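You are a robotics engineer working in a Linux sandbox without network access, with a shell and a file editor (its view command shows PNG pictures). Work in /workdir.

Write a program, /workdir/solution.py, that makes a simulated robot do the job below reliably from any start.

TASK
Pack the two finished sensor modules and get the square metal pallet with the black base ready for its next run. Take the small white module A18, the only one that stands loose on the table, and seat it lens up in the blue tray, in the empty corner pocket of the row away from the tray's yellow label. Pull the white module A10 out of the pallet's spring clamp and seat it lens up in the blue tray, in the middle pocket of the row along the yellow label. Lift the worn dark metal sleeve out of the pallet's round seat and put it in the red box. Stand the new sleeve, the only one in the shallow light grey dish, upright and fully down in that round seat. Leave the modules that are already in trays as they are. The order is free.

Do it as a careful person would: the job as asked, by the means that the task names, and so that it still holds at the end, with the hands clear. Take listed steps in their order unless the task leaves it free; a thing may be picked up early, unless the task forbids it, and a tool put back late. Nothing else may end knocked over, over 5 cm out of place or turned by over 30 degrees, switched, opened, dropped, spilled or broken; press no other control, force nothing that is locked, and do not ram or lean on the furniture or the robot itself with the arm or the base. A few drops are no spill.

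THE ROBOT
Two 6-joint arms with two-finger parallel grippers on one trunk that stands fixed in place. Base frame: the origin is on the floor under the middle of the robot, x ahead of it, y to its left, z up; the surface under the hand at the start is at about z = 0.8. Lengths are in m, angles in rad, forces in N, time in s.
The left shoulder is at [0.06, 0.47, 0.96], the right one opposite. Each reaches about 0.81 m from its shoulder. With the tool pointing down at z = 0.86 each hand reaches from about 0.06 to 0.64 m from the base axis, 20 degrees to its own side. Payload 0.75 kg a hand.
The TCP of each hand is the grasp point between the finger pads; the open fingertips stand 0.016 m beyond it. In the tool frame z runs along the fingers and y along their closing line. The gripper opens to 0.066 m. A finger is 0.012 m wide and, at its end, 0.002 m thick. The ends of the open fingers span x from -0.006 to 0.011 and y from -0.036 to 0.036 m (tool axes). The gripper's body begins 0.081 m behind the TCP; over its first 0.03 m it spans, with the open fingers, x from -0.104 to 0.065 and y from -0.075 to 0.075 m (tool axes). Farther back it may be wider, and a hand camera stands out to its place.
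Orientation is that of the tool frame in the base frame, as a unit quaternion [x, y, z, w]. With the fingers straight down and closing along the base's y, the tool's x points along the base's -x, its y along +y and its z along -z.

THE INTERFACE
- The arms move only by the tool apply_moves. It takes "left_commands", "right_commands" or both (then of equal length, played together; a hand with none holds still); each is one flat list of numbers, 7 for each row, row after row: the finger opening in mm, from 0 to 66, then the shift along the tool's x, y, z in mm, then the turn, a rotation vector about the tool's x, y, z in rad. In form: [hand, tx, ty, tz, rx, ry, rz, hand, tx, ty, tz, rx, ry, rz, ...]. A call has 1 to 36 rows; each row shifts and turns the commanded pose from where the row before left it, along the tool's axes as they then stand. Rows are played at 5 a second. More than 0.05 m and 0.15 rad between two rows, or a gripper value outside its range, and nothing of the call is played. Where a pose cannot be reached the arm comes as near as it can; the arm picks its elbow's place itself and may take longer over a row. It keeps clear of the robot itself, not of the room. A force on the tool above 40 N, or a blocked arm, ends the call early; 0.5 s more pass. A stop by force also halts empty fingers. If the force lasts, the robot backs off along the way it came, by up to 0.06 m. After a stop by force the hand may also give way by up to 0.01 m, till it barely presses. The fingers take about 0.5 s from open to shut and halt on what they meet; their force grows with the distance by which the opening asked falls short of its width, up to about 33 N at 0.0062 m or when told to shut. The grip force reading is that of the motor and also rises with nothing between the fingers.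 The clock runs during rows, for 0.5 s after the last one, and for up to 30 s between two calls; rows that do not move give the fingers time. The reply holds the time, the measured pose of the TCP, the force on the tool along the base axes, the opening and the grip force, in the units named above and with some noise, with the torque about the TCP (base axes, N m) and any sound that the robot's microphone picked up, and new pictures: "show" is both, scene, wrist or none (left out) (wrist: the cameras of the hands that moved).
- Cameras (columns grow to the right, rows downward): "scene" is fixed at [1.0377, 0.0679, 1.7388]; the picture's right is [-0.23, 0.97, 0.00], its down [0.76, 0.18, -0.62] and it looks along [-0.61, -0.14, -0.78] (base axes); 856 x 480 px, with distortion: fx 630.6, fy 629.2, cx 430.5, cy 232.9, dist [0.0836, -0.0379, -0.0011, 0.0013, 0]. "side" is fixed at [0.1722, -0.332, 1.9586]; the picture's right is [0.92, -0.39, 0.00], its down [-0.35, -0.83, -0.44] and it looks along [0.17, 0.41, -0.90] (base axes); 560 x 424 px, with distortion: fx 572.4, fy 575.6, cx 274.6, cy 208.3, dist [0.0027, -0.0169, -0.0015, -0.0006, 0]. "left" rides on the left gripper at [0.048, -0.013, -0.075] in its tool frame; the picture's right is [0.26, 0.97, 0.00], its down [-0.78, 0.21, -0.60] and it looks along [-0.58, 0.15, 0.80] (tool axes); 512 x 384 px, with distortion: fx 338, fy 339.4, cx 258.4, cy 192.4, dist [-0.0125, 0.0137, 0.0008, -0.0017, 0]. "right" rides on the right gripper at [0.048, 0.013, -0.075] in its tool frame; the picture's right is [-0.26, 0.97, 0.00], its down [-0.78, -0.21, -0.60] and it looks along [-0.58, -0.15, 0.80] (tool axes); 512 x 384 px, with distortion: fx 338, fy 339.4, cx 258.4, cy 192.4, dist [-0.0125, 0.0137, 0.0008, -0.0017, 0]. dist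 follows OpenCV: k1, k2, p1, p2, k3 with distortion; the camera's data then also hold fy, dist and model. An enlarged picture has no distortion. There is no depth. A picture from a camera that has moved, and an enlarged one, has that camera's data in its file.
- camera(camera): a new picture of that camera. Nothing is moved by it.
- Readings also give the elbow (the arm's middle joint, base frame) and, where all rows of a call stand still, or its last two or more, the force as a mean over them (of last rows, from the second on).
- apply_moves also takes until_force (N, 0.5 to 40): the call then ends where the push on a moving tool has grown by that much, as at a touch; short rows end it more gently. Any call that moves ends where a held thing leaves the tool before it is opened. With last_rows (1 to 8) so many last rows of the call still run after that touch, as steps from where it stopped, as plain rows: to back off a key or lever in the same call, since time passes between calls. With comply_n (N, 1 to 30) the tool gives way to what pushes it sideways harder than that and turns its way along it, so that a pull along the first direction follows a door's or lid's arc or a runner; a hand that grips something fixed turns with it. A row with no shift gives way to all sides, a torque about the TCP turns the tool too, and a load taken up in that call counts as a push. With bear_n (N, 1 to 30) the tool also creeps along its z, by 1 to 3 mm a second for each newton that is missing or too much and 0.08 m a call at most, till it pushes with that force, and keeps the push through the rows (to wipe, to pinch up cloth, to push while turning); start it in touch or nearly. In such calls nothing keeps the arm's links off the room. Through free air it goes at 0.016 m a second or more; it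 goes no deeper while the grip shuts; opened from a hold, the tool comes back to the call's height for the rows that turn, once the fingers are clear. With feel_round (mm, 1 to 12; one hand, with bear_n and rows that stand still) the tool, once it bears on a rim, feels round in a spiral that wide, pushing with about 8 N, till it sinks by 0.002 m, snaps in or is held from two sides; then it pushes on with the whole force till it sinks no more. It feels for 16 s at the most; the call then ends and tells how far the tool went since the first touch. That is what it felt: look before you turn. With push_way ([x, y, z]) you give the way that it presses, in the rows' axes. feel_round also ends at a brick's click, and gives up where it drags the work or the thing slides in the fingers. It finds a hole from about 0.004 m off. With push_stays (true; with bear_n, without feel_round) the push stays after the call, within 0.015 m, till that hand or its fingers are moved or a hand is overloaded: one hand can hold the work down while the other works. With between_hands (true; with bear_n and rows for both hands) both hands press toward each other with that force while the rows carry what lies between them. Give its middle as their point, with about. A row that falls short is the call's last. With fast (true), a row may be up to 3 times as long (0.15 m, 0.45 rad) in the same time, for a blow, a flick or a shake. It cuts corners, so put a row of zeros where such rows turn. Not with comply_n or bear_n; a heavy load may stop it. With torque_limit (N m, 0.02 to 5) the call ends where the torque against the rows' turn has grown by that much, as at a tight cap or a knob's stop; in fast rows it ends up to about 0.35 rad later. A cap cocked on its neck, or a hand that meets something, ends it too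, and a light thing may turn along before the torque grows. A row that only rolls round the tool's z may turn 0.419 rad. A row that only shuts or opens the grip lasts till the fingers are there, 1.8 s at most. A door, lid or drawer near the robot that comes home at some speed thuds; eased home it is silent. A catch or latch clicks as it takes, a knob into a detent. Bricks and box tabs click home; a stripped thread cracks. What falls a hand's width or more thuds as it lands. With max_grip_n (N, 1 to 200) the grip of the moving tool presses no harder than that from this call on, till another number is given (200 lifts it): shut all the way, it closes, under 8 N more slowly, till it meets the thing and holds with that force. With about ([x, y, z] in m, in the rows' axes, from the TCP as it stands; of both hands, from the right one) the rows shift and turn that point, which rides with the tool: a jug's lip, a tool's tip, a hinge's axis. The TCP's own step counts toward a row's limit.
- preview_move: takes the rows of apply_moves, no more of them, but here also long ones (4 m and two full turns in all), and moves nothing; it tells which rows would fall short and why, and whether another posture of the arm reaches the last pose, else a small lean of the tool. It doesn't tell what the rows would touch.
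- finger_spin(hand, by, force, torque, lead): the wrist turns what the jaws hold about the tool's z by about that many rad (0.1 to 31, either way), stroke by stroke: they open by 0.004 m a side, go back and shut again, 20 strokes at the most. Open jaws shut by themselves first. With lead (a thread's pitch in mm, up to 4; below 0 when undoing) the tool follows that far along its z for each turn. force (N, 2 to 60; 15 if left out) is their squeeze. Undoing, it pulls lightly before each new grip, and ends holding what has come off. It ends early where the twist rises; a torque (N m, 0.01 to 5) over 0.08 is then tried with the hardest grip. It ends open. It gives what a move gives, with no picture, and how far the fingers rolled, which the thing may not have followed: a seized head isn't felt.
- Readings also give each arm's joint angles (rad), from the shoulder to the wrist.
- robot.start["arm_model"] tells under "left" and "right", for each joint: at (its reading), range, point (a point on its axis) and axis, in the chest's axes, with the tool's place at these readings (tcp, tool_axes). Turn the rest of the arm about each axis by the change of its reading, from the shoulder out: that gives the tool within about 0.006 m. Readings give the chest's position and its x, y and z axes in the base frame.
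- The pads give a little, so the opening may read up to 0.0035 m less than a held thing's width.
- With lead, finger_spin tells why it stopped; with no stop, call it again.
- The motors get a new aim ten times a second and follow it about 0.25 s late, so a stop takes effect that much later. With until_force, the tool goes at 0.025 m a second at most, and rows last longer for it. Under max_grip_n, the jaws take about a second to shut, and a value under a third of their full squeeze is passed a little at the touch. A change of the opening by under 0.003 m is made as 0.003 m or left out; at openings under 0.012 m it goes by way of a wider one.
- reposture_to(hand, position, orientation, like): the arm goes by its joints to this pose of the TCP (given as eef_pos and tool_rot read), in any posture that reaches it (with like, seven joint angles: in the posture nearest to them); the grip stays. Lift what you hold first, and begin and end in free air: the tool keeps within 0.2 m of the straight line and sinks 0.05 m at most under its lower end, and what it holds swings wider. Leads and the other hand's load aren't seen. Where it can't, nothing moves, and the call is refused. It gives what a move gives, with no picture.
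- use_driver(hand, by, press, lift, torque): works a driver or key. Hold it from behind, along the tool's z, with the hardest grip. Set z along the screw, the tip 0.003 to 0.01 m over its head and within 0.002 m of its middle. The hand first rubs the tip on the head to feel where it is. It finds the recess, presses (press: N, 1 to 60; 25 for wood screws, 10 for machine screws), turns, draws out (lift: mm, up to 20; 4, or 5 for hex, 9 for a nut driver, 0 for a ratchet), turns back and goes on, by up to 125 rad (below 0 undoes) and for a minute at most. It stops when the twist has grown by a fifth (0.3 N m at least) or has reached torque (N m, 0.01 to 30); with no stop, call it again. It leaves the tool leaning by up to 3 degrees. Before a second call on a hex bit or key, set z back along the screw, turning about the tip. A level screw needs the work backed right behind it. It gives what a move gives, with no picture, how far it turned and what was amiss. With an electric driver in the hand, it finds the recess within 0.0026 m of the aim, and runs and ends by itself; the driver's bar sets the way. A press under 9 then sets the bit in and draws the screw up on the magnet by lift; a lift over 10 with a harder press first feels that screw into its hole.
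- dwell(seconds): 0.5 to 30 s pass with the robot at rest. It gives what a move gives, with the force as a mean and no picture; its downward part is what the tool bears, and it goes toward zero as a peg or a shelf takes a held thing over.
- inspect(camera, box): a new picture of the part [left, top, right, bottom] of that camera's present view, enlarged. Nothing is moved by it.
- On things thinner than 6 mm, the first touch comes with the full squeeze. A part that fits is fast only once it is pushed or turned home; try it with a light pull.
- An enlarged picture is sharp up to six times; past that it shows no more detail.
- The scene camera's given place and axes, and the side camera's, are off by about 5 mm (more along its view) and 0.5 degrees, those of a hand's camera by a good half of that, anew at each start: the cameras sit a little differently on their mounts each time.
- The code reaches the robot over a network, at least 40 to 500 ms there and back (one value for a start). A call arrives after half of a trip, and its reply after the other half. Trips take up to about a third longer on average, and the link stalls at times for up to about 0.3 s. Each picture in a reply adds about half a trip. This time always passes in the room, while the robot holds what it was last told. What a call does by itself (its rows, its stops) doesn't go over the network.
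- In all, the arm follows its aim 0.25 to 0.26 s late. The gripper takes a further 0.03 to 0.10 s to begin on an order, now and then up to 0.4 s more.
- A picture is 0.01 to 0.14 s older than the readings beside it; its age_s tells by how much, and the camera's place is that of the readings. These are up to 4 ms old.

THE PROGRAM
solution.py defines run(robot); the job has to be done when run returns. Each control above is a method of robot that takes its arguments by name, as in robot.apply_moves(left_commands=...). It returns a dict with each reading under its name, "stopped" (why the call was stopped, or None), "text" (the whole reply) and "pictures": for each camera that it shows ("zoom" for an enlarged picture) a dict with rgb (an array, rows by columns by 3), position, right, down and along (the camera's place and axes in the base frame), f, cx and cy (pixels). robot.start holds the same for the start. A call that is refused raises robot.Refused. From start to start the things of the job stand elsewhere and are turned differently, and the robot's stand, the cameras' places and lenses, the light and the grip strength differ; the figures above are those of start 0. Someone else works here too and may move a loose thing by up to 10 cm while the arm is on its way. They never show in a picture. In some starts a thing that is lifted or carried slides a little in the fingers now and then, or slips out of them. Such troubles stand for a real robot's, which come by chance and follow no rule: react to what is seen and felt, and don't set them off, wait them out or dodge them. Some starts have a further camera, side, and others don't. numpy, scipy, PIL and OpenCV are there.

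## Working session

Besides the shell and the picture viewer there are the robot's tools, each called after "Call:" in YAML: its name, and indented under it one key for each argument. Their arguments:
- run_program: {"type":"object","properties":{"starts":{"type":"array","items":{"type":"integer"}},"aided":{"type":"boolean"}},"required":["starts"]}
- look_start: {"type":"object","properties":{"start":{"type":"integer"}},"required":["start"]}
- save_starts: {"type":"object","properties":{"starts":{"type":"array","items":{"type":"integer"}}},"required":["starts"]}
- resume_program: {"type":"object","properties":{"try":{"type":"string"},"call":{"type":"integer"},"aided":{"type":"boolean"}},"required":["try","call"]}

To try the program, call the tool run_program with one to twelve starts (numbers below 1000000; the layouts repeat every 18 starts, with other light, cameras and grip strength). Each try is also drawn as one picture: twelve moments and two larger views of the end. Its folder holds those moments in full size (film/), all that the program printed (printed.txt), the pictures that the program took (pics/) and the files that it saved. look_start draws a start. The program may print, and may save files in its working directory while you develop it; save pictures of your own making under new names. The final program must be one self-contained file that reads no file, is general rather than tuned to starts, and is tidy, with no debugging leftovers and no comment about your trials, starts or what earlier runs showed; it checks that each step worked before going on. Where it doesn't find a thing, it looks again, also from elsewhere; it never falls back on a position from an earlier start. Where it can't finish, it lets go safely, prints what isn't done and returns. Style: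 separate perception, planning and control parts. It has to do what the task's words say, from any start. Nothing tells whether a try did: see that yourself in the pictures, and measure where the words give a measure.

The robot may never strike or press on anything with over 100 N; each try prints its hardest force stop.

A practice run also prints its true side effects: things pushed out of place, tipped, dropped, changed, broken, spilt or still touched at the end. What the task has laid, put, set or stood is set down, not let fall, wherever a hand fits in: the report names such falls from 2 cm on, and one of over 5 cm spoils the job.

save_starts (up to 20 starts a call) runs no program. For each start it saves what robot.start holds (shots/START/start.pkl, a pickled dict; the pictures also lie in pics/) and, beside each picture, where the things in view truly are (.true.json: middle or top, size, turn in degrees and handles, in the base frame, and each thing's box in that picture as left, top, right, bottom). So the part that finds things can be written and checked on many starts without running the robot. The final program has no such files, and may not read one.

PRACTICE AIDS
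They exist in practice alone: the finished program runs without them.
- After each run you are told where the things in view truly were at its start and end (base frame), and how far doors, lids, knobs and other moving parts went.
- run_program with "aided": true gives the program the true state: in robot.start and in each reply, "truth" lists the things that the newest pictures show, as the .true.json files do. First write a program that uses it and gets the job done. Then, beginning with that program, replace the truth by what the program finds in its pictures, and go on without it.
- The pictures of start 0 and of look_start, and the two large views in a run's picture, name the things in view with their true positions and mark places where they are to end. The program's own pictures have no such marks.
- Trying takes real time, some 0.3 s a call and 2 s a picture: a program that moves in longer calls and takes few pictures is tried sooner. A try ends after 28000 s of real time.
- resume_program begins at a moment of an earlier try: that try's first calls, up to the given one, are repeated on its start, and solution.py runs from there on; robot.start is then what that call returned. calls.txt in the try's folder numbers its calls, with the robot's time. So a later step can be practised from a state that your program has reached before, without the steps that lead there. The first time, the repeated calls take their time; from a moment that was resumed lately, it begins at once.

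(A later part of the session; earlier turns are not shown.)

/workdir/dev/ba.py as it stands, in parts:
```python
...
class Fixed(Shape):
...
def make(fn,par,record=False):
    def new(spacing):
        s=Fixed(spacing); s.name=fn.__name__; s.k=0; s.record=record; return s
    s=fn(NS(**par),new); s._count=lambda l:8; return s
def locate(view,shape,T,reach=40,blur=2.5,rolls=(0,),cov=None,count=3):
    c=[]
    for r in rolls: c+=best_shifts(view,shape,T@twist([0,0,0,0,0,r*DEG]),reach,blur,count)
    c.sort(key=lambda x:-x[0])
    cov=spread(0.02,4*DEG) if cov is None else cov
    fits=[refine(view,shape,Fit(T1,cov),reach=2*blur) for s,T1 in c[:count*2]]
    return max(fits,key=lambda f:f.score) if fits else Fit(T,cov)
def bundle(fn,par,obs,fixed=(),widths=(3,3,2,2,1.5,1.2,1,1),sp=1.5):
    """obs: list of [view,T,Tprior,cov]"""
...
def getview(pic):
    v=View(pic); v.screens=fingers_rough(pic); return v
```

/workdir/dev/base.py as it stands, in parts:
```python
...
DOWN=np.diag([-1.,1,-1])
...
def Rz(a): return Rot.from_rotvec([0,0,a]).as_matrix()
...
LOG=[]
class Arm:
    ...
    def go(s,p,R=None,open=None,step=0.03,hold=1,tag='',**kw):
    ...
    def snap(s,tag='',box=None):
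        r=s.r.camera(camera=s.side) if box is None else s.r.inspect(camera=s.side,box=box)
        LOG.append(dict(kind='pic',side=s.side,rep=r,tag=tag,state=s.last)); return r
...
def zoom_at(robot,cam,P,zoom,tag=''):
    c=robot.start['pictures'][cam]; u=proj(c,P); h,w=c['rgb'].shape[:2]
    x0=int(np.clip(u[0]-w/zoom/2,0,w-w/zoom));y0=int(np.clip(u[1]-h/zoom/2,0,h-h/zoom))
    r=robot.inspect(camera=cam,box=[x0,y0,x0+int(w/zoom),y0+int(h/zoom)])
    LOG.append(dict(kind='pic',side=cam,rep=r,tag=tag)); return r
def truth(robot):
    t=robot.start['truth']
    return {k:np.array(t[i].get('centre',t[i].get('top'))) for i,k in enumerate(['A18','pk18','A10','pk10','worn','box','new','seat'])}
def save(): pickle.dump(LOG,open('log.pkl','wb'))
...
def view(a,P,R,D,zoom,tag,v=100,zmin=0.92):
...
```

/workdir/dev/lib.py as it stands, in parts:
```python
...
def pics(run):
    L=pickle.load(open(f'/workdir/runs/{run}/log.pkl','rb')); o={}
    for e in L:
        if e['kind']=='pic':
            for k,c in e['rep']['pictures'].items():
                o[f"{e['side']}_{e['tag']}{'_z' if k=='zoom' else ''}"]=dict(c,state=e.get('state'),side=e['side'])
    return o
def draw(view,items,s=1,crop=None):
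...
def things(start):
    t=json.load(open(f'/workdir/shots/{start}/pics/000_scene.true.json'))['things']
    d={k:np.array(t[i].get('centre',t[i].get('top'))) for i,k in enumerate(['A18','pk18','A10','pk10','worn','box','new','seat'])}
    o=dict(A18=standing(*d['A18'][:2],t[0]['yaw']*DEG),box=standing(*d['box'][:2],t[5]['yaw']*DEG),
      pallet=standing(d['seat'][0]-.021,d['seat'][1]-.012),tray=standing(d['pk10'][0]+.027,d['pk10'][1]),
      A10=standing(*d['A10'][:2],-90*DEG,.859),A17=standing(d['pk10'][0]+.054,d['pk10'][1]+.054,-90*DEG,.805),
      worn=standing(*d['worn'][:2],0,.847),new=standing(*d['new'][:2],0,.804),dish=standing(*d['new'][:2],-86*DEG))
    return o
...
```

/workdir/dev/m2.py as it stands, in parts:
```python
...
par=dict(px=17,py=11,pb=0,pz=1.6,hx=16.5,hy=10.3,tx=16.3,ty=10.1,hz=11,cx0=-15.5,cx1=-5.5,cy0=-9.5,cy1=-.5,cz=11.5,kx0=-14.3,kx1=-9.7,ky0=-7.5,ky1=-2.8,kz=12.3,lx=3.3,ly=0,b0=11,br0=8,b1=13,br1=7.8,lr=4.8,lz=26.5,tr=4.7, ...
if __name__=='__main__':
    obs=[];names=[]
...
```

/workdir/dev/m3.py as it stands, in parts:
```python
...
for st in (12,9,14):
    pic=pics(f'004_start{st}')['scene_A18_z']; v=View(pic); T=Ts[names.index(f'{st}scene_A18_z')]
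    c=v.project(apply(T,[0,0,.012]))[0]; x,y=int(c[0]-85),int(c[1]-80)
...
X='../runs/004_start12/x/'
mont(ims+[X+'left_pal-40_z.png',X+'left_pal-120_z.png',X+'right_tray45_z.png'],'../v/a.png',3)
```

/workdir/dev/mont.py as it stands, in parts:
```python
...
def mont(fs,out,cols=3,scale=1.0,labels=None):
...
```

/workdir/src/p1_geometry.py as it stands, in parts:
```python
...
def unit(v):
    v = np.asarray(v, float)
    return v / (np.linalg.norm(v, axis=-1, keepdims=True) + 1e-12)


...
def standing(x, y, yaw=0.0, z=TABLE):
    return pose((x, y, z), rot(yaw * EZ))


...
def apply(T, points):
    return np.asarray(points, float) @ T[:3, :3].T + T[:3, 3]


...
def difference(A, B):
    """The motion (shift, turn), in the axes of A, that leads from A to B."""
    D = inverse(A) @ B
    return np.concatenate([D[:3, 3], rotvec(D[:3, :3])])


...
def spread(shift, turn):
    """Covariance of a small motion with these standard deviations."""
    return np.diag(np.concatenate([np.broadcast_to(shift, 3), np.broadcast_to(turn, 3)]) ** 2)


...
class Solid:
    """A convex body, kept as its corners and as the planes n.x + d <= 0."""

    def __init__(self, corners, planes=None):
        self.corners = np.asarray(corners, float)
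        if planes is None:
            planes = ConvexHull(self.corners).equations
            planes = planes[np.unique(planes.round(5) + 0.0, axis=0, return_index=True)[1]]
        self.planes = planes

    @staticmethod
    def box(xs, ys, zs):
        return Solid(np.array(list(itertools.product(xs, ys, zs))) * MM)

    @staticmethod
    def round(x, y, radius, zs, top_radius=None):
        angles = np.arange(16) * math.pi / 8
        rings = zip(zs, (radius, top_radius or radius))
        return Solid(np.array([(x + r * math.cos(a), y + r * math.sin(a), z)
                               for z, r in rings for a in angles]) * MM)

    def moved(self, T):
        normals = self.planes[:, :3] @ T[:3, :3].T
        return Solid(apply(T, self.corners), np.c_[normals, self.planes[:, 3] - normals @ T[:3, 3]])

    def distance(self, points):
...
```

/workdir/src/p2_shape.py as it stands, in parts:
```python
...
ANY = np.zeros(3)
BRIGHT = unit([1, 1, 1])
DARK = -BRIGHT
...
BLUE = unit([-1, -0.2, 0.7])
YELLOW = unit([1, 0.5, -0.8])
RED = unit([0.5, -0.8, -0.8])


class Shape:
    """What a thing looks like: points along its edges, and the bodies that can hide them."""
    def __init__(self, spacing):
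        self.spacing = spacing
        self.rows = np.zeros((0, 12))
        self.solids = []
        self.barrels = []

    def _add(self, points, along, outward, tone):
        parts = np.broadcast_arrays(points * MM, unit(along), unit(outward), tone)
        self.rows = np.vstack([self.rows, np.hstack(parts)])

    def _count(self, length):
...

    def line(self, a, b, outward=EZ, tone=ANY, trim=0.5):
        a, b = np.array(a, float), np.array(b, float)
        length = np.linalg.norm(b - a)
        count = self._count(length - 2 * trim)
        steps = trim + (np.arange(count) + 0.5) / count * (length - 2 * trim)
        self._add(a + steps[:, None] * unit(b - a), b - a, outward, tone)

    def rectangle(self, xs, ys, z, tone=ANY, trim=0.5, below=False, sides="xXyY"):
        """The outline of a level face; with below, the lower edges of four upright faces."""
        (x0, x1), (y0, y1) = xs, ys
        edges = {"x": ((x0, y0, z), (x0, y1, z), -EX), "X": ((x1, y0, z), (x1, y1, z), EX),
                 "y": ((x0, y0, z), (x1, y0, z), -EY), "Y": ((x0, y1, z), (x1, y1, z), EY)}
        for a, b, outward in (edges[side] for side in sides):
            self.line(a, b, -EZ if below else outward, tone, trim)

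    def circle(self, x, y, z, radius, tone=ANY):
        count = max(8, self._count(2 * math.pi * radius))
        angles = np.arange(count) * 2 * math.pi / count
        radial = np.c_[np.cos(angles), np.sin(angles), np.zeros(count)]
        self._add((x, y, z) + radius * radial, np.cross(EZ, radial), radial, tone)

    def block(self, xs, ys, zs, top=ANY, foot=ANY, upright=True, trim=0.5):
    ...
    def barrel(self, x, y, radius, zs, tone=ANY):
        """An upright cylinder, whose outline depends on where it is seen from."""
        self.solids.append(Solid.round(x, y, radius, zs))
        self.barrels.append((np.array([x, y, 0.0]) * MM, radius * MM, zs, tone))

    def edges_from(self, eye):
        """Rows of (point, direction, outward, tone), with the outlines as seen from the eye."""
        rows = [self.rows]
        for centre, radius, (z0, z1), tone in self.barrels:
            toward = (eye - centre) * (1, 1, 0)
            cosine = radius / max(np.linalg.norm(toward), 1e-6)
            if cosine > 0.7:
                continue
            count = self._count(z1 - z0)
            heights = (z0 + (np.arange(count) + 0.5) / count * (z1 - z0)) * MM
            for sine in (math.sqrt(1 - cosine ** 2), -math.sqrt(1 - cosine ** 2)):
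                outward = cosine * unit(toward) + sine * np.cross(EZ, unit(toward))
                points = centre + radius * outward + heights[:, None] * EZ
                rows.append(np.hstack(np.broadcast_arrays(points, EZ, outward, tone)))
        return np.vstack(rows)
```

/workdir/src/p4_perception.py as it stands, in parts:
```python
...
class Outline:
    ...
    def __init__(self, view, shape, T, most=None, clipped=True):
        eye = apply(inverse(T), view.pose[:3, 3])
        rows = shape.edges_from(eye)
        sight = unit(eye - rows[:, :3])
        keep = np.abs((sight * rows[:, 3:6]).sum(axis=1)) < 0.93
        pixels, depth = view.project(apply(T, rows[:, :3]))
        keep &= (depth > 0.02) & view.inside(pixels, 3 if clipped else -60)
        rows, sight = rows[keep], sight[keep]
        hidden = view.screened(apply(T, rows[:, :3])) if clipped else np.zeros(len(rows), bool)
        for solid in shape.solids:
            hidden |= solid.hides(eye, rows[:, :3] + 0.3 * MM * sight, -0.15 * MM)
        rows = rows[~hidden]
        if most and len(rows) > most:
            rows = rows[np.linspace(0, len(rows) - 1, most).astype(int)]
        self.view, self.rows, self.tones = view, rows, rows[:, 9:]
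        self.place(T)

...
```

View /workdir/v/a.png

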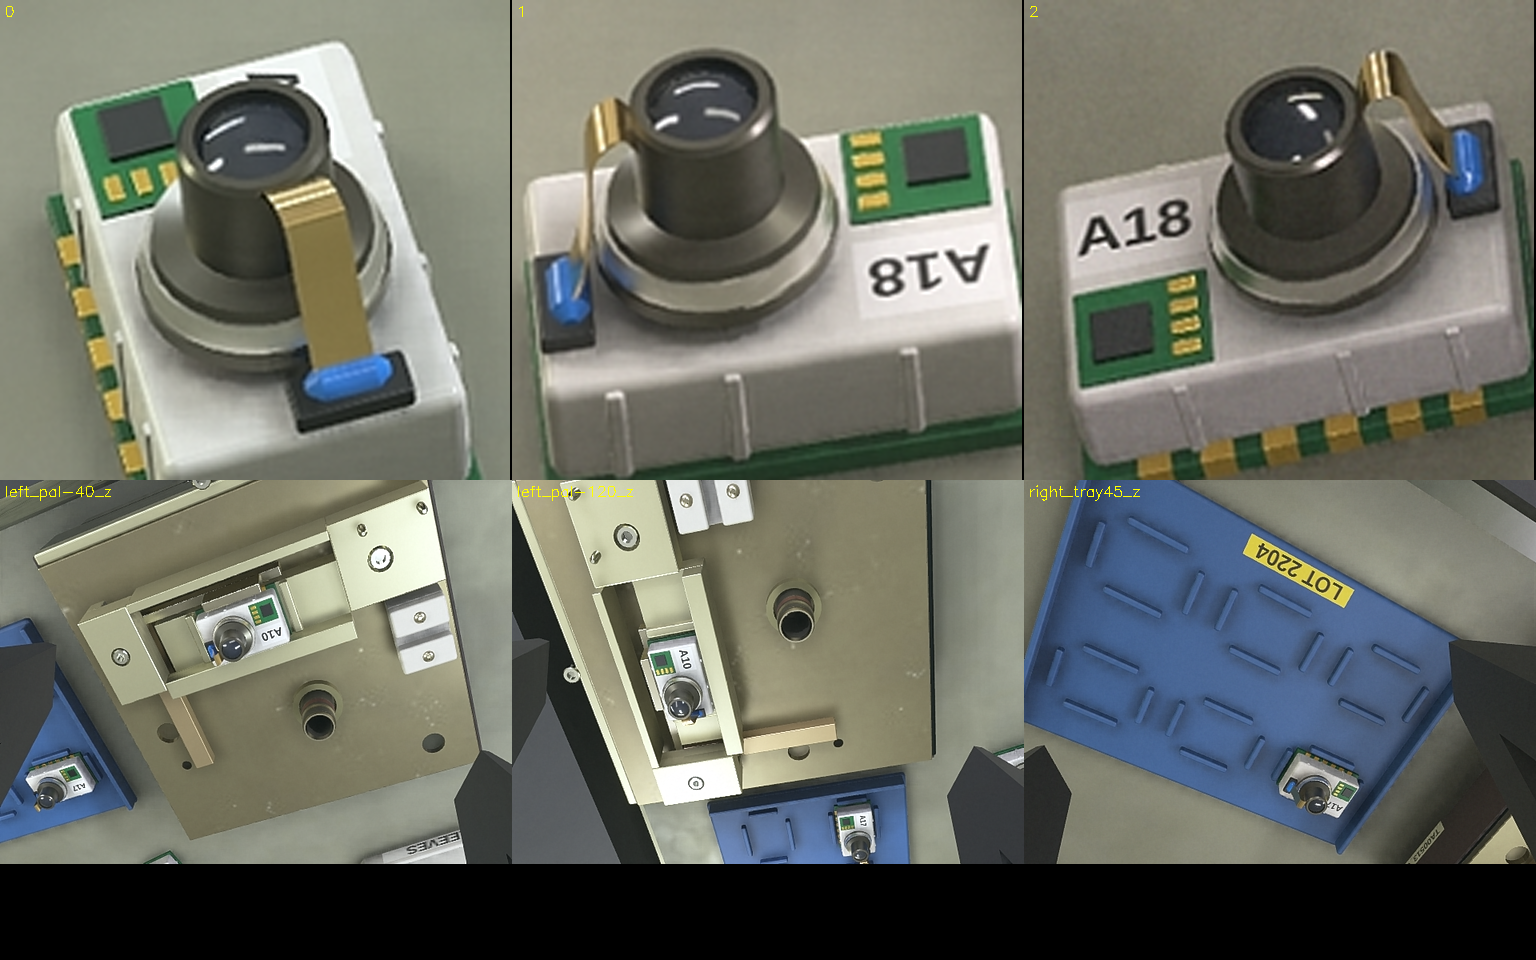

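```bash
cd /workdir/dev; cat > m4.py <<'E'
from ba import *
def add(s,o,T):
    r=o.rows.copy(); r[:,:3]=apply(T,r[:,:3]); r[:,3:6]=r[:,3:6]@T[:3,:3].T; r[:,6:9]=r[:,6:9]@T[:3,:3].T
    s.rows=np.vstack([s.rows,r]); s.solids+=[x.moved(T) for x in o.solids]
    s.barrels+=[(apply(T,c)*(1,1,0),r,(z[0]+T[2,3]*1000,z[1]+T[2,3]*1000),t) for c,r,z,t in o.barrels]
def module(p,new,s=None):
    s=s or new(1.0)
    s.solids.append(Solid.box((-17,17),(-11,11),(0,p.pz)))
    s.rectangle((-p.px,p.px),(-p.py,p.py),p.pb,GREEN,below=True,sides='xXY')
    s.block((-p.hx,p.hx),(-p.hy,p.hy),(p.pz,p.hz),top=None,foot=None,upright=False)
    s.rectangle((-p.hx,p.hx),(-p.hy,p.hy),p.pz,-DEEP_GREEN,trim=2,below=True)
    s.rectangle((-p.tx,p.tx),(-p.ty,p.ty),p.hz,BRIGHT,trim=2)
    s.rectangle((p.cx0,p.cx1),(p.cy0,p.cy1),p.cz,DEEP_GREEN)
    s.rectangle((p.kx0,p.kx1),(p.ky0,p.ky1),p.kz,-GREEN)
    s.circle(p.lx,0,p.b0,p.br0,DARK)
    s.circle(p.lx,0,p.b1,p.br1,DARK)
    s.solids.append(Solid.round(p.lx,0,p.br0,(p.b0,p.b1-.5),p.br1))
    s.barrel(p.lx,0,p.lr,(p.b1+3,p.lz-.5),DARK)
    s.circle(p.lx,0,p.lz,p.tr,ANY)
    s.circle(p.lx,0,p.lz2,p.gr,DARK)
    s.rectangle((12.5,p.nx1),(p.ny0,p.ny1),p.nz,DARK,sides='XyY')
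    s.solids.append(Solid.box((p.lx+4,13.5),(.5,5),(p.hz+2,25)))
    return s
mpar=dict(px=17,py=11,pb=0.3,pz=1.6,hx=16.3,hy=10.2,tx=16.3,ty=10.1,hz=11.6,cx0=-15.5,cx1=-5.6,cy0=-9.2,cy1=-.6,cz=12.3,kx0=-14.3,kx1=-9.9,ky0=-7.5,ky1=-3.2,kz=13.1,lx=3.4,b0=13,br0=8.3,b1=15,br1=7.3,lr=4.9,lz=27,lz2=27,tr=4.7,gr=3.8,nx1=16.3,ny0=-1.2,ny1=7,nz=12.8)
def tray(p,new):
    s=new(2.5)
    s.block((-p.X,p.X),(-p.Y,p.Y),(0,5),top=None,foot=None,upright=False)
    s.rectangle((-p.X,p.X),(-p.Y+4,p.Y-4),p.fz,BLUE,sides='xX')
    s.rectangle((-p.X,p.X),(-p.Y,p.Y),p.z0,BLUE,below=True)
    for sg in (1,-1):
        ys=sorted((sg*p.wi,sg*p.Y))
        s.block((-p.X,p.X),ys,(5,p.wz),top=None,foot=None,upright=False)
        s.line((-p.X,sg*p.Y,p.wz),(p.X,sg*p.Y,p.wz),sg*EY,BLUE,2)
        s.line((-p.X,sg*p.wi,p.wz),(p.X,sg*p.wi,p.wz),-sg*EY,BRIGHT,2)
    s.rectangle((p.l0,p.l1),(-p.ly,p.ly),5.1,YELLOW)
    for cx in (-27,27):
        for cy in (-54,0,54):
            for sg in (1,-1):
                for xs,ys,sides in ((sorted((cx+sg*p.ai,cx+sg*p.ao)),(cy-p.al,cy+p.al),'xX'),((cx-p.bl,cx+p.bl),sorted((cy+sg*p.bi,cy+sg*p.bo)),'yY')):
                    s.solids.append(Solid.box(xs,ys,(5,p.rz)))
                    s.rectangle(xs,ys,p.rz,BRIGHT)
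                    s.rectangle(xs,ys,p.rf,DARK,below=True,sides=sides)
    m=new(1.0); m.k=1000; add(s,module(p,None,m),standing(.027+p.ax*MM,.054+p.ay*MM,-90*DEG,.005))
    return s
tpar=dict(X=59.8,Y=84.8,fz=4.7,z0=.3,wi=82,wz=13.7,l0=-57,l1=-48,ly=23,ai=12.7,ao=15.3,al=12,bi=18.7,bo=21.3,bl=9,rz=8,rf=5,ax=0,ay=0)
def pallet(p,new):
    s=new(2.5)
    s.solids.append(Solid.box((-80,80),(-80,80),(18,44)));s.solids.append(Solid.box((p.x0,p.x1),(-p.Y,p.Y),(44,47)))
    s.rectangle((p.x0,p.x1),(-p.Y,p.Y),47,ANY,sides='XyY')
    s.line((p.x0,-78,p.z9),(p.x0,78,p.z9))
    s.circle(p.h1x,p.h1y,47,p.h1r,DARK); s.circle(p.h2x,p.h2y,47,p.h1r,DARK); s.circle(p.h3x,p.h2y,47,p.h3r,DARK)
    s.block((p.fx1-2,p.lx1),(p.ly0,p.ly1),(p.lz0,p.lzz),foot=None,upright=False)
    s.block((p.ax0,p.ax1),(p.ay0,p.ay1),(47,p.az))
    s.block((p.fx0,p.fx1),(p.ay1,p.fy1),(47,p.fz))
    s.block((p.ax0,p.kx),(p.ay1,p.fy1),(47,p.fz),upright=False)
    s.block((p.ax0,p.bx1),(p.fy1,p.by1),(47,p.bz))
    s.block((p.g0,p.g1),(p.gy0,p.gy1),(47,p.gz),top=None,foot=BRIGHT,upright=False,trim=2)
    s.rectangle((p.g0,p.g2),(p.gy0,p.gy1),p.gz,BRIGHT,2);s.rectangle((p.g3,p.g1),(p.gy0,p.gy1),p.gz,BRIGHT,2)
    s.circle(p.sx,p.sy0,p.az,p.sr,DARK);s.circle(p.sx,p.sy1,p.bz,p.sr,DARK)
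    s.circle(21,12,p.rz,p.ro);s.circle(21,12,47,p.ro); s.circle(21,12,p.rz,p.ri,DARK); s.solids.append(Solid.round(21,12,p.ro,(47,p.rz)))
    s.barrel(21+p.wx,12+p.wy,p.wr,(52,p.wz-1.5),DARK); s.circle(21+p.wx,12+p.wy,p.wz,p.wt); s.circle(21+p.wx,12+p.wy,p.wz,p.wi,DARK)
    m=new(1.0); m.k=1000; add(s,module(p,None,m),standing(p.mx*MM,p.my*MM,-90*DEG,p.mz*MM))
    return s
ppar=dict(x0=-79,x1=79,Y=78.5,z9=47,h1x=60,h1y=59,h1r=5.5,h2x=13,h2y=-59.5,h3x=32.5,h3r=2.5,lx1=31.7,ly0=-52,ly1=-43.4,lz0=48,lzz=54.5,ax0=-54.5,ax1=-17,ay0=-64.5,ay1=-42.5,az=69.5,fx0=-18.8,fx1=-11,fy1=39,fz=69.5,kx=-51.3,bx1=-19,by1=77,bz=62,g0=-17,g1=11.5,g2=-6,g3=0,gy0=52,gy1=74.5,gz=64.5,sx=-36.5,sy0=-54.5,sy1=54.5,sr=4,rz=50.5,ro=12,ri=8.5,wx=0,wy=0,wr=7.2,wz=70,wt=6.7,wi=5.8,mx=-30,my=-4,mz=59)
def collect(sh,which,key):
    obs=[];names=[]
    for st in (12,9,14,5):
        P=pics(f'004_start{st}'); th=things(st)
        for k,pic in P.items():
            if not k.endswith('_z') or not any(w in k for w in which): continue
            T=th[key]; v=getview(pic)
            if key=='tray': v.screens.append(Solid.box((-80,80),(-80,80),(0,48)).moved(th['pallet']))
            f=locate(v,sh,T,reach=130 if ('A17' in k or 'seat' in k) else 80,blur=3.5 if ('A17' in k or 'seat' in k) else 2.5,rolls=(-5,-2.5,0,2.5) if pic['state'] else (0,),cov=spread(0.008,3*DEG if pic['state'] else .6*DEG))
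            print(st,k,round(f.score,2),f.count,(difference(T,f.pose)*[1e3,1e3,1e3,57.3,57.3,57.3]).round(1))
            if f.score>0.1: obs.append([v,f.pose,T,spread(0.015,(4 if pic['state'] else .6)*DEG)]); names.append(f'{st}{k}')
    return obs,names
if __name__=='__main__':
    if sys.argv[1]=='tray':
        par={**mpar,**tpar}; obs,names=collect(make(tray,par,True),('tray','A17'),'tray')
        par=bundle(tray,par,obs,fixed=('px',),sp=.7); sh=make(tray,par,True); sel=['12right_tray45_z','12right_A17_45_z','12right_tray180_z','12right_A17_135_z']
        pickle.dump(par,open('tray.pkl','wb'))
    else:
        tp=pickle.load(open('tray.pkl','rb')); par={**{k:tp[k] for k in mpar},**ppar}; obs,names=collect(make(pallet,par,True),('pal','nest','seat'),'pallet')
        par=bundle(pallet,par,obs,fixed=tuple(mpar),sp=1); sh=make(pallet,par,True); sel=['12left_pal-40_z','12left_nest0_z','12left_pal-120_z','12left_seat0_z']
    sel=[names.index(n) for n in sel]
    mont([draw(obs[i][0],[(sh,obs[i][1])],1.4) for i in sel],'../v/a.png',2,1,[names[i] for i in sel])
E
time python3 m4.py tray
```

```text
12 scene_tray_z 0.29 700 [-5.6  0.6  3.5  0.2  0.1 -0.2]
12 side_tray_z 0.44 700 [ 4.8 -5.6  1.4 -0.2 -0.  -0. ]
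12 right_tray-40_z 0.45 700 [  7.9 -12.3   4.6  -2.4  -1.5   1.9]
12 right_A17_-40_z 0.29 513 [  6.  -11.1   4.   -2.9  -1.2   2.2]
12 right_tray0_z 0.46 700 [ 10.2 -12.6   4.1  -2.6  -1.9   2.2]
12 right_A17_0_z 0.35 487 [  7.8 -12.    4.8  -2.5  -1.2   2.4]
12 right_tray45_z 0.48 700 [ 12.4 -12.5   2.5  -2.5  -2.    2.4]
12 right_A17_45_z 0.34 459 [ 11.3 -11.4   2.3  -2.   -1.7   2.5]
12 right_tray90_z 0.41 700 [ 12.4 -10.4  -0.6  -1.9  -2.    2.4]
12 right_A17_90_z 0.42 503 [12.4 -9.6  1.4 -1.9 -2.4  2.4]
12 right_tray135_z 0.44 700 [10.6 -8.6 -1.5 -1.9 -1.9  2.2]
12 right_A17_135_z 0.42 500 [11.5 -6.8  0.5 -1.6 -1.6  2.5]
12 right_tray180_z 0.47 700 [ 7.3 -6.9 -0.6 -1.8 -1.4  2. ]
12 right_A17_180_z 0.36 550 [ 8.5 -4.8  0.9 -1.5 -1.   1.9]
9 scene_tray_z 0.3 700 [ 0.6  6.9 -8.6 -0.  -0.7 -0.4]
9 side_tray_z 0.3 700 [ 1.5  2.1  2.5  0.3 -0.1 -0.1]
14 scene_tray_z 0.42 700 [ 2.1 12.7 -6.3  0.4 -0.1 -0.2]
14 side_tray_z 0.32 700 [ 2.2  0.3  3.1 -0.1 -0.  -0.1]
5 scene_tray_z 0.37 700 [ 0.1 -3.9  0.3 -0.3  0.3  0.2]
5 side_tray_z 0.33 700 [ 2.5  1.2  5.6  0.2 -0.1 -0.1]
match [0.61 0.65 0.65 0.59 0.69 0.57 0.71 0.61 0.69 0.65 0.66 0.63 0.67 0.58 0.59 0.61 0.67 0.59 0.62 0.65]
py=10.89, pb=0.01, pz=2.87, hx=16.34, hy=10.55, tx=16.39, ty=10.09, hz=10.67, cx0=-15.36, cx1=-5.52, cy0=-9.14, cy1=-0.68, cz=11.51, kx0=-14.10, kx1=-9.84, ky0=-7.43, ky1=-3.26, kz=12.34, lx=3.56, b0=12.97, br0=8.37, b1=16.39, br1=7.43, lr=4.84, lz=26.21, lz2=26.36, tr=4.57, gr=3.83, nx1=16.30, ny0=-1.21, ny1=7.06, nz=12.00, X=59.92, Y=84.98, fz=1.19, z0=1.22, wi=82.16, wz=13.37, l0=-57.05, l1=-48.82, ly=23.08, ai=12.76, ao=14.87, al=11.72, bi=18.50, bo=21.09, bl=8.52, rz=8.31, rf=5.00?, ax=0.23, ay=0.07
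real	0m21.327s
user	0m25.288s
sys	0m1.103s
```

View /workdir/v/a.png

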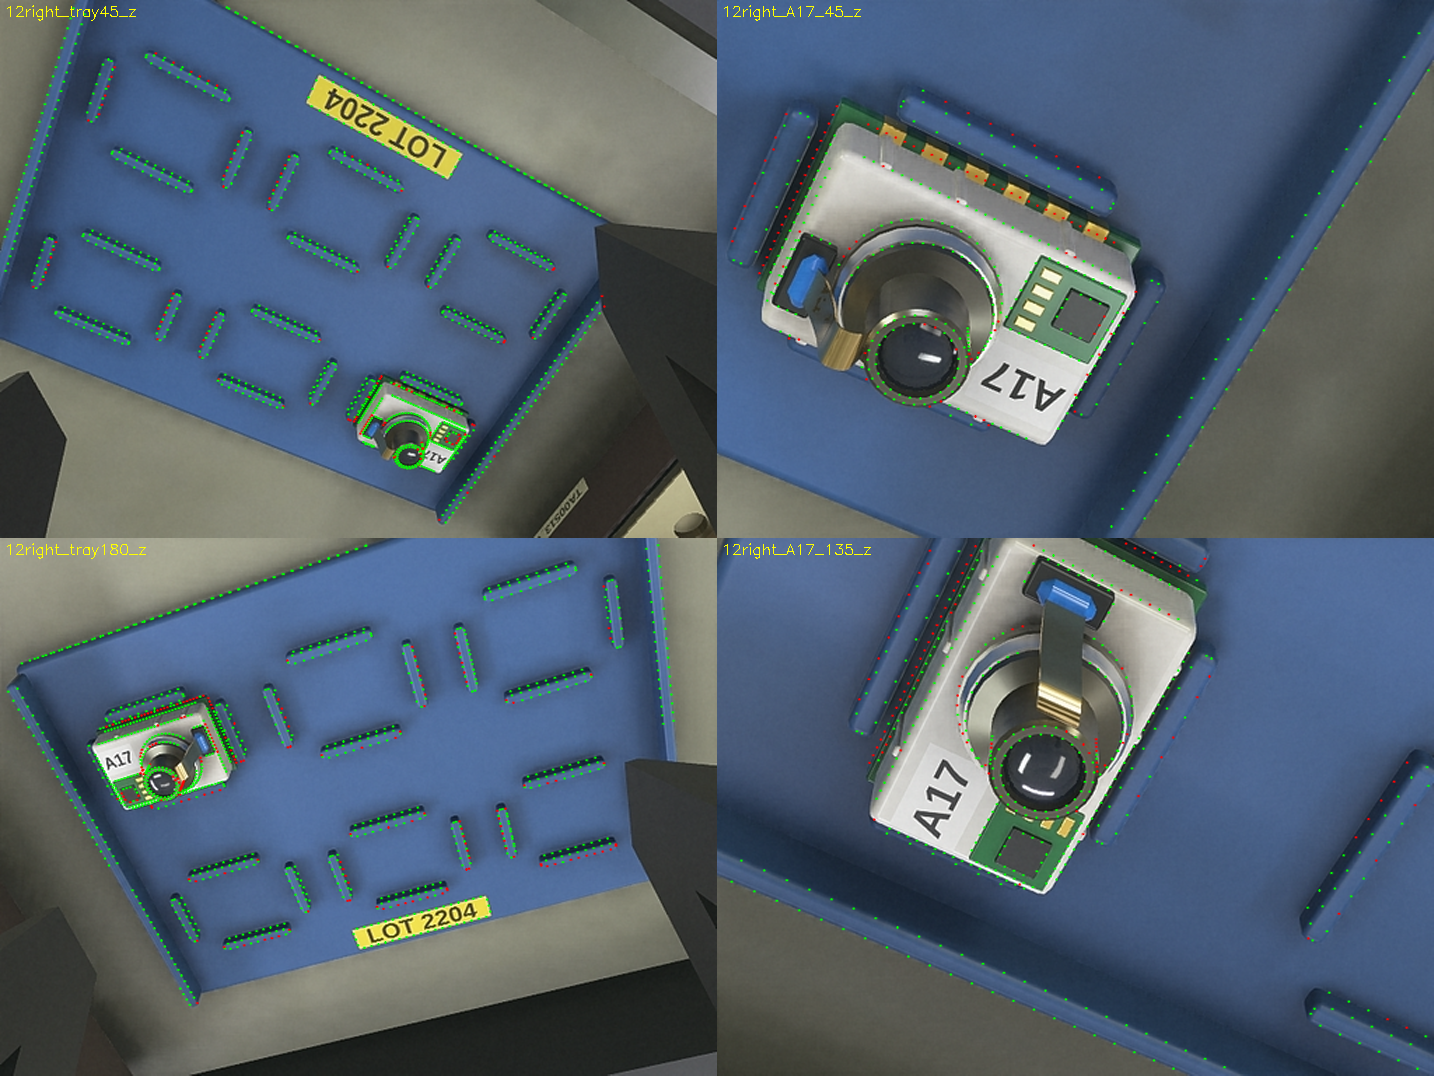

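```bash
cd /workdir; python3 - <<'E'
import re
s=open('src/p2_shape.py').read()
s=s.replace('''RED = unit([0.5, -0.8, -0.8])
''','''RED = unit([0.5, -0.8, -0.8])
# Some edges only show where their outward side faces the eye, others only where it faces away.
NEAR, FAR = 1, -1
''')
s=s.replace("np.zeros((0, 12))","np.zeros((0, 13))")
s=s.replace('''    def _add(self, points, along, outward, tone):
        parts = np.broadcast_arrays(points * MM, unit(along), unit(outward), tone)
        self.rows = np.vstack([self.rows, np.hstack(parts)])
''','''    @staticmethod
    def _rows(points, along, outward, tone, only=0):
        parts = np.broadcast_arrays(points * MM, unit(along), unit(outward), tone)
        return np.c_[np.hstack(parts), np.full(len(points), only)]

    def _add(self, *edge):
        self.rows = np.vstack([self.rows, self._rows(*edge)])
''')
s=s.replace("def line(self, a, b, outward=EZ, tone=ANY, trim=0.5):","def line(self, a, b, outward=EZ, tone=ANY, trim=0.5, only=0):")
s=s.replace("b - a, outward, tone)","b - a, outward, tone, only)")
s=s.replace('below=False, sides="xXyY"):','below=False, sides="xXyY", only=0):')
s=s.replace("-EZ if below else outward, tone, trim)","-EZ if below else outward, tone, trim, only)")
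s=s.replace("def circle(self, x, y, z, radius, tone=ANY):","def circle(self, x, y, z, radius, tone=ANY, only=0):")
s=s.replace("np.cross(EZ, radial), radial, tone)","np.cross(EZ, radial), radial, tone, only)")
s=s.replace("Rows of (point, direction, outward, tone), with","Rows of (point, direction, outward, tone, near or far), with")
s=s.replace("heights = (z0 + (np.arange(count) + 0.5) / count * (z1 - z0)) * MM","heights = z0 + (np.arange(count) + 0.5) / count * (z1 - z0)")
s=s.replace('''                points = centre + radius * outward + heights[:, None] * EZ
                rows.append(np.hstack(np.broadcast_arrays(points, EZ, outward, tone)))''','''                points = (centre + radius * outward) / MM + heights[:, None] * EZ
                rows.append(self._rows(points, EZ, outward, tone))''')
open('src/p2_shape.py','w').write(s)
s=open('src/p4_perception.py').read()
s=s.replace("< 0.93\n","< 0.93\n        keep &= (sight * rows[:, 6:9]).sum(axis=1) * rows[:, 12] >= 0.08 * np.abs(rows[:, 12])\n")
s=s.replace("rows[:, 9:]","rows[:, 9:12]")
open('src/p4_perception.py','w').write(s)
s=open('dev/m4.py').read()
s=s.replace("s.rectangle((-p.tx,p.tx),(-p.ty,p.ty),p.hz,BRIGHT,trim=2)","s.rectangle((-p.tx,p.tx),(-p.ty,p.ty),p.hz,BRIGHT,trim=2,only=FAR); s.rectangle((-p.tx+.3,p.tx-.3),(-p.ty+.3,p.ty-.3),p.hn,BRIGHT,trim=2,only=NEAR)")
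s=s.replace("s.block((-p.hx,p.hx),(-p.hy,p.hy),(p.pz,p.hz),","s.block((-15.8,15.8),(-9.6,9.6),(p.pz,p.hz-.5),")
s=s.replace("s.circle(p.lx,0,p.b0,p.br0,DARK)","s.circle(p.lx,0,p.b0,p.br0,DARK,NEAR); s.circle(p.lx,0,p.b2,p.br0,DARK,FAR)")
s=s.replace("s.circle(p.lx,0,p.b1,p.br1,DARK)","s.circle(p.lx,0,p.b1,p.br1,DARK,NEAR)")
s=s.replace("Solid.round(p.lx,0,p.br0,(p.b0,p.b1-.5),p.br1)","Solid.round(p.lx,0,8.2,(11,14.5),7.4)")
s=s.replace("s.barrel(p.lx,0,p.lr,(p.b1+3,p.lz-.5),DARK)","s.barrel(p.lx,0,p.lr,(19,26),DARK)")
s=s.replace("s.circle(p.lx,0,p.lz,p.tr,ANY)","s.circle(p.lx,0,p.lz,p.tr,ANY,FAR)")
s=s.replace("pz=1.6,hx=16.3,hy=10.2,tx=16.3,ty=10.1,hz=11.6","pz=2.2,hx=16.3,hy=10.3,tx=16.3,ty=10.1,hz=11.4,hn=11.4,b2=14.5").replace("b0=13,br0=8.3,b1=15,br1=7.3","b0=12.5,br0=8.3,b1=16.5,br1=7.4")
s=s.replace("p.fz,BLUE,sides='xX')","p.fz,BLUE,sides='xX',only=FAR)").replace("sg*EY,BLUE,2)","sg*EY,BLUE,2,FAR)").replace("-sg*EY,BRIGHT,2)","-sg*EY,BRIGHT,2,NEAR)")
s=s.replace("s.block((-p.X,p.X),(-p.Y,p.Y),(0,5),","s.block((-59.5,59.5),(-84.5,84.5),(0,4),").replace("(-p.ly,p.ly),5.1,YELLOW)","(-p.ly,p.ly),p.lab,YELLOW)").replace("rz=8,rf=5,","rz=8.7,rf=5.1,lab=5.3,rn=8.7,")
s=s.replace("s.rectangle(xs,ys,p.rz,BRIGHT)","s.rectangle(xs,ys,p.rz,BRIGHT,only=FAR);s.rectangle(xs,ys,p.rn,BRIGHT,only=NEAR)").replace("Solid.box(xs,ys,(5,p.rz))","Solid.box(xs,ys,(5,8))")
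s=s.replace("par=bundle(tray,par,obs,fixed=('px',),sp=.7)","par=bundle(tray,par,obs,fixed=('px','lz2'),sp=.7)")
open('dev/m4.py','w').write(s)
E
cd dev; python3 m4.py tray | tail -2;  python3 m4.py pallet | tail -45
```

```text
match [0.61 0.67 0.61 0.58 0.66 0.58 0.68 0.6  0.63 0.63 0.63 0.65 0.65 0.6  0.63 0.51 0.68 0.56 0.66 0.52]
py=10.81, pb=0.25, pz=3.40, hx=16.29, hy=10.89, tx=16.45, ty=10.22, hz=11.00, hn=10.92, b2=15.49, cx0=-15.33, cx1=-5.51, cy0=-9.05, cy1=-0.59, cz=12.13, kx0=-14.07, kx1=-9.82, ky0=-7.33, ky1=-3.18, kz=12.96, lx=3.56, b0=12.44, br0=7.86, b1=16.93, br1=7.38, lr=4.82, lz=25.79, tr=5.11, gr=3.83, nx1=16.27, ny0=-1.16, ny1=7.08, nz=12.67, X=59.77, Y=84.86, fz=4.44, z0=1.52, wi=82.11, wz=13.99, l0=-56.99, l1=-48.77, ly=23.07, ai=12.73, ao=14.90, al=11.67, bi=18.52, bo=21.03, bl=8.49, rz=9.02, rf=4.87, lab=5.75, rn=8.80, ax=0.09, ay=0.05
12 scene_pal_z 0.4 700 [-4.9  1.1  3.9  1.2  0.5 -0.3]
12 scene_nest_z 0.37 700 [-4.   0.3  4.2  0.5 -0.4 -0.2]
12 side_pal_z 0.47 700 [ 5.4 -7.1 -2.9 -0.7 -0.  -0.2]
12 side_nest_z 0.42 700 [ 6.4 -7.3 -1.6 -1.1 -1.  -0.3]
12 left_pal40_z 0.48 700 [13.  14.3  4.1  2.7  0.1 -4.7]
12 left_nest40_z 0.38 700 [10.6  9.4  3.   2.2 -0.5 -5. ]
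12 left_seat40_z 0.36 98 [ 7.6 13.9  5.6  4.3 -1.  -4.8]
12 left_pal0_z 0.44 700 [ 9.5  9.7  2.3  2.2  0.6 -4.9]
12 left_nest0_z 0.44 700 [ 9.9  8.1  2.   2.  -0.5 -5.3]
12 left_seat0_z 0.42 107 [ 7.1 10.6  4.   2.1 -1.8 -5.2]
12 left_pal-40_z 0.43 700 [ 4.7  9.9 -1.   2.5  0.6 -5. ]
12 left_nest-40_z 0.4 700 [ 7.4  7.2  0.9  1.8 -0.1 -5.4]
12 left_seat-40_z 0.28 107 [ 5.  10.5  2.   1.5 -1.8 -6.1]
12 left_pal-80_z 0.46 700 [-1.5 11.6 -2.9  2.3  0.6 -4.9]
12 left_nest-80_z 0.44 700 [ 4.4  7.9 -0.4  1.6  0.  -5.1]
12 left_seat-80_z 0.28 104 [ 1.6  9.8  1.6  0.5 -0.9 -4.9]
12 left_pal-120_z 0.54 700 [-6.7 14.5 -3.8  1.8  1.7 -4.7]
12 left_nest-120_z 0.44 700 [ 2.1  8.5 -0.8  1.4  0.3 -5.1]
12 left_seat-120_z 0.31 97 [-1.9 11.5  1.7  0.8  0.6 -5.3]
12 left_pal-160_z 0.53 700 [-3.1 20.3 -0.1  2.6  0.7 -4.6]
12 left_nest-160_z 0.52 686 [ 2.6 12.8  0.7  2.6  0.1 -5. ]
12 left_seat-160_z 0.25 108 [-3.  12.9  0.3  1.6  1.9 -2.7]
12 left_pal-195_z 0.46 700 [ 0.5 23.2  0.8  3.   0.6 -4.6]
12 left_nest-195_z 0.49 603 [ 4.4 12.8  2.1  2.5 -0.1 -4.8]
12 left_seat-195_z 0.36 89 [-1.3 15.1  3.3  2.5  2.3 -2.3]
9 scene_pal_z 0.45 700 [ 4.6  7.5 -6.6  0.3 -1.7 -0.3]
9 scene_nest_z 0.39 700 [ 4.9  7.7 -6.4  0.3 -1.5 -0.2]
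9 side_pal_z 0.5 700 [ 0.1  1.9 -2.8  0.5  0.7 -0.2]
9 side_nest_z 0.44 700 [ 0.6  1.4 -0.7 -0.   0.5 -0.2]
14 scene_pal_z 0.5 700 [ 1.2  9.6 -8.7  0.4 -0.3 -0.2]
14 scene_nest_z 0.51 700 [ 1.4  9.1 -8.4 -0.3 -0.5  0.1]
14 side_pal_z 0.53 700 [ -2.    1.9 -10.7   0.7   0.   -0.3]
14 side_nest_z 0.48 700 [ 0.3  1.1 -4.2  0.4  0.  -0.2]
5 scene_pal_z 0.53 700 [-2.1 -5.7 -3.3 -0.4 -0.   0.3]
5 scene_nest_z 0.47 700 [-2.2 -5.7 -3.5 -0.4  0.1  0.3]
5 side_pal_z 0.53 700 [ 1.8  1.6  2.3  0.1  0.1 -0. ]
5 side_nest_z 0.43 700 [ 1.1  2.1  0.2  0.1  0.5 -0.1]
match [0.66 0.65 0.69 0.63 0.65 0.62 0.67 0.68 0.63 0.68 0.66 0.63 0.63 0.67 0.66 0.63 0.71 0.65 0.68 0.7  0.68 0.64 0.66 0.66 0.61 0.67 0.66 0.67 0.62 0.68 0.66 0.71 0.67
 0.68 0.64 0.72 0.66]
x0=-79.63, x1=77.30, Y=78.08, z9=45.33?, h1x=59.81, h1y=58.10, h1r=5.44, h2x=12.78, h2y=-60.14, h3x=32.46, h3r=2.30, lx1=31.67, ly0=-52.90, ly1=-44.00, lz0=48.00?, lzz=54.32, ax0=-54.12, ax1=-16.39, ay0=-64.92, ay1=-43.55, az=68.97, fx0=-18.73, fx1=-11.33, fy1=38.17, fz=68.08, kx=-50.79, bx1=-20.37, by1=76.09, bz=61.98, g0=-16.12, g1=11.48, g2=-5.03, g3=0.42, gy0=52.32, gy1=74.11, gz=65.48, sx=-36.19, sy0=-55.06, sy1=53.24, sr=4.03, rz=51.18, ro=11.45, ri=8.59, wx=0.08, wy=-0.09, wr=7.37, wz=70.27, wt=6.67, wi=6.05, mx=-29.86, my=-3.92, mz=58.43
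```

View /workdir/v/a.png

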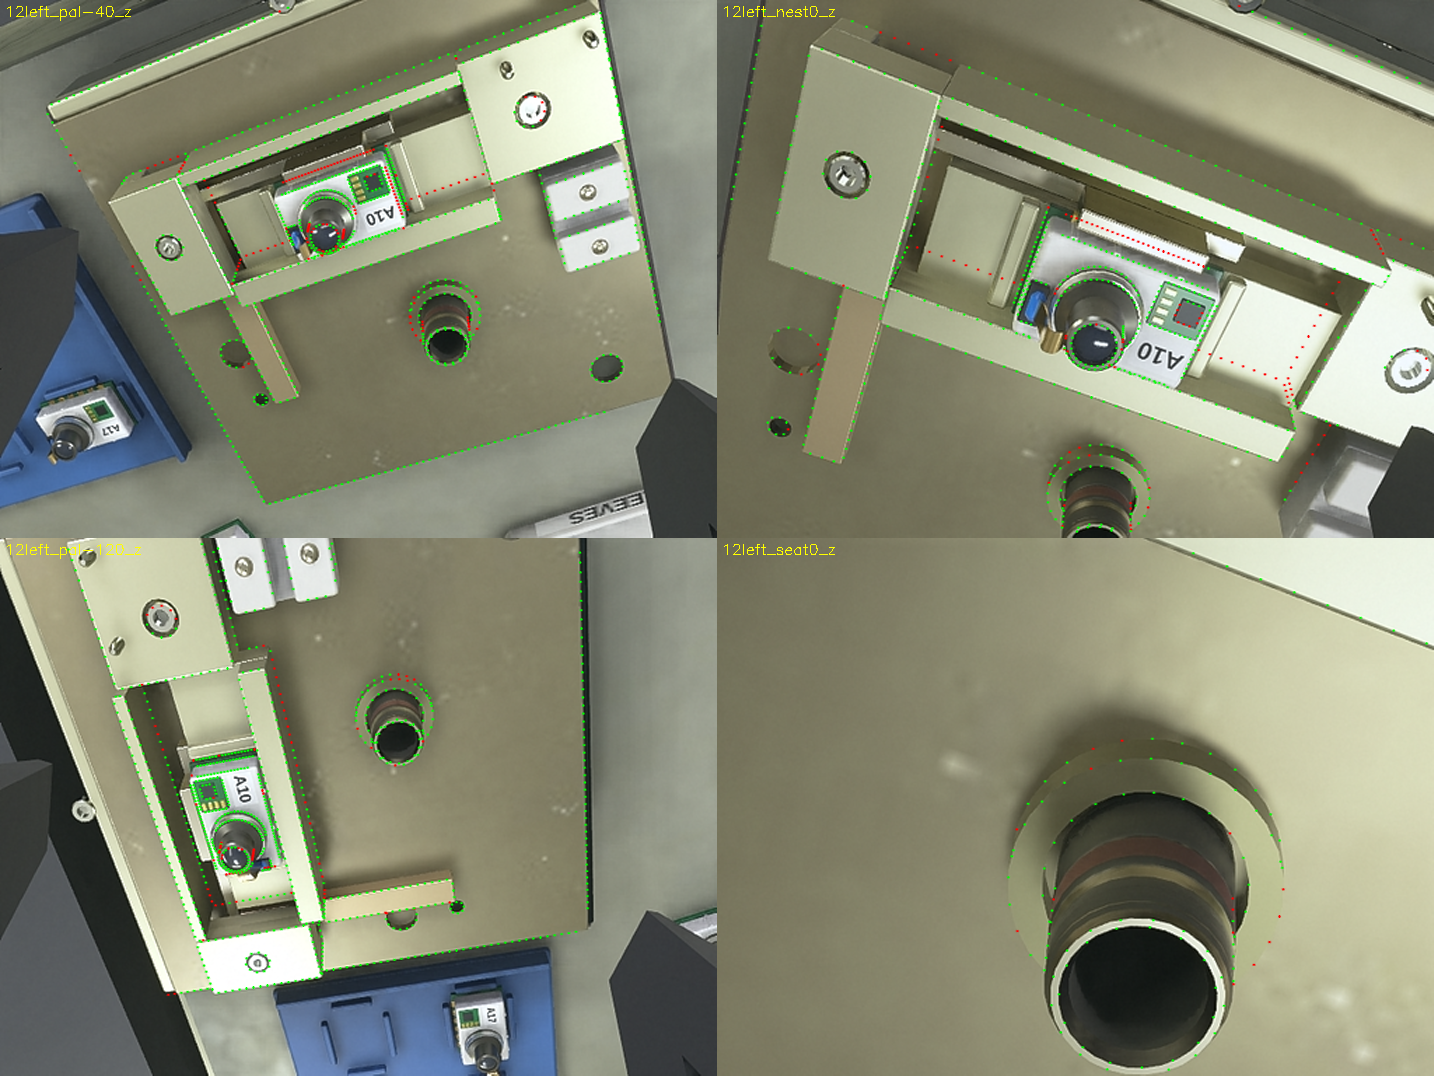

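```bash
cd /workdir; cat > dev/e4.py <<'E'
def run(robot):
    T=truth(robot)
    L=Arm(robot,'left'); R=Arm(robot,'right')
    R.go([0.22,-0.45,1.1],DOWN); L.go([0.25,0.45,1.1],DOWN)
    zoom_at(robot,'scene',T['new'],5,'dish'); zoom_at(robot,'scene',T['box'],4,'box');zoom_at(robot,'side',T['new'],5,'dish'); zoom_at(robot,'side',T['box'],4,'box')
    for c in ('scene','side'): LOG.append(dict(kind='pic',side=c,rep=robot.camera(camera=c),tag='all'))
    for a,p,yaw in ((L,[0.25,0.62,0.87],1.2),(R,[0.3,-0.45,0.87],-1.57)):
        a.go([p[0],p[1],0.98],Rz(yaw)@DOWN); a.go(p)
        for o in (66,50,36,22,12,0):
            a.go(p,open=o,hold=5); a.snap('f%d'%o)
        a.go([p[0],p[1],0.98],open=66)
    R.go([0.22,-0.45,1.1],DOWN)
    L.go([0.3,0.35,1.05],DOWN)
    for yaw in (30,-30,-90,-150):
        view(L,T['new'],Rz(np.radians(yaw))@DOWN,0.17,2.0,'dish%d'%yaw,v=130,zmin=0.89)
        L.go(L.p+[0,0,0.05])
    L.go([0.35,0.2,1.0],DOWN)
    for yaw in (0,-45,-90,-135,-180):
        L.go([0.36,0.15,0.94],Rz(np.radians(yaw))@DOWN,hold=2)
        zoom_at(robot,'scene',L.p+[0,0,0.06],1.8,'grip%d'%yaw); LOG[-1]['hand']=L.last
    save()
E
cat dev/base.py dev/e4.py > solution.py
```

```text
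(no output)
```

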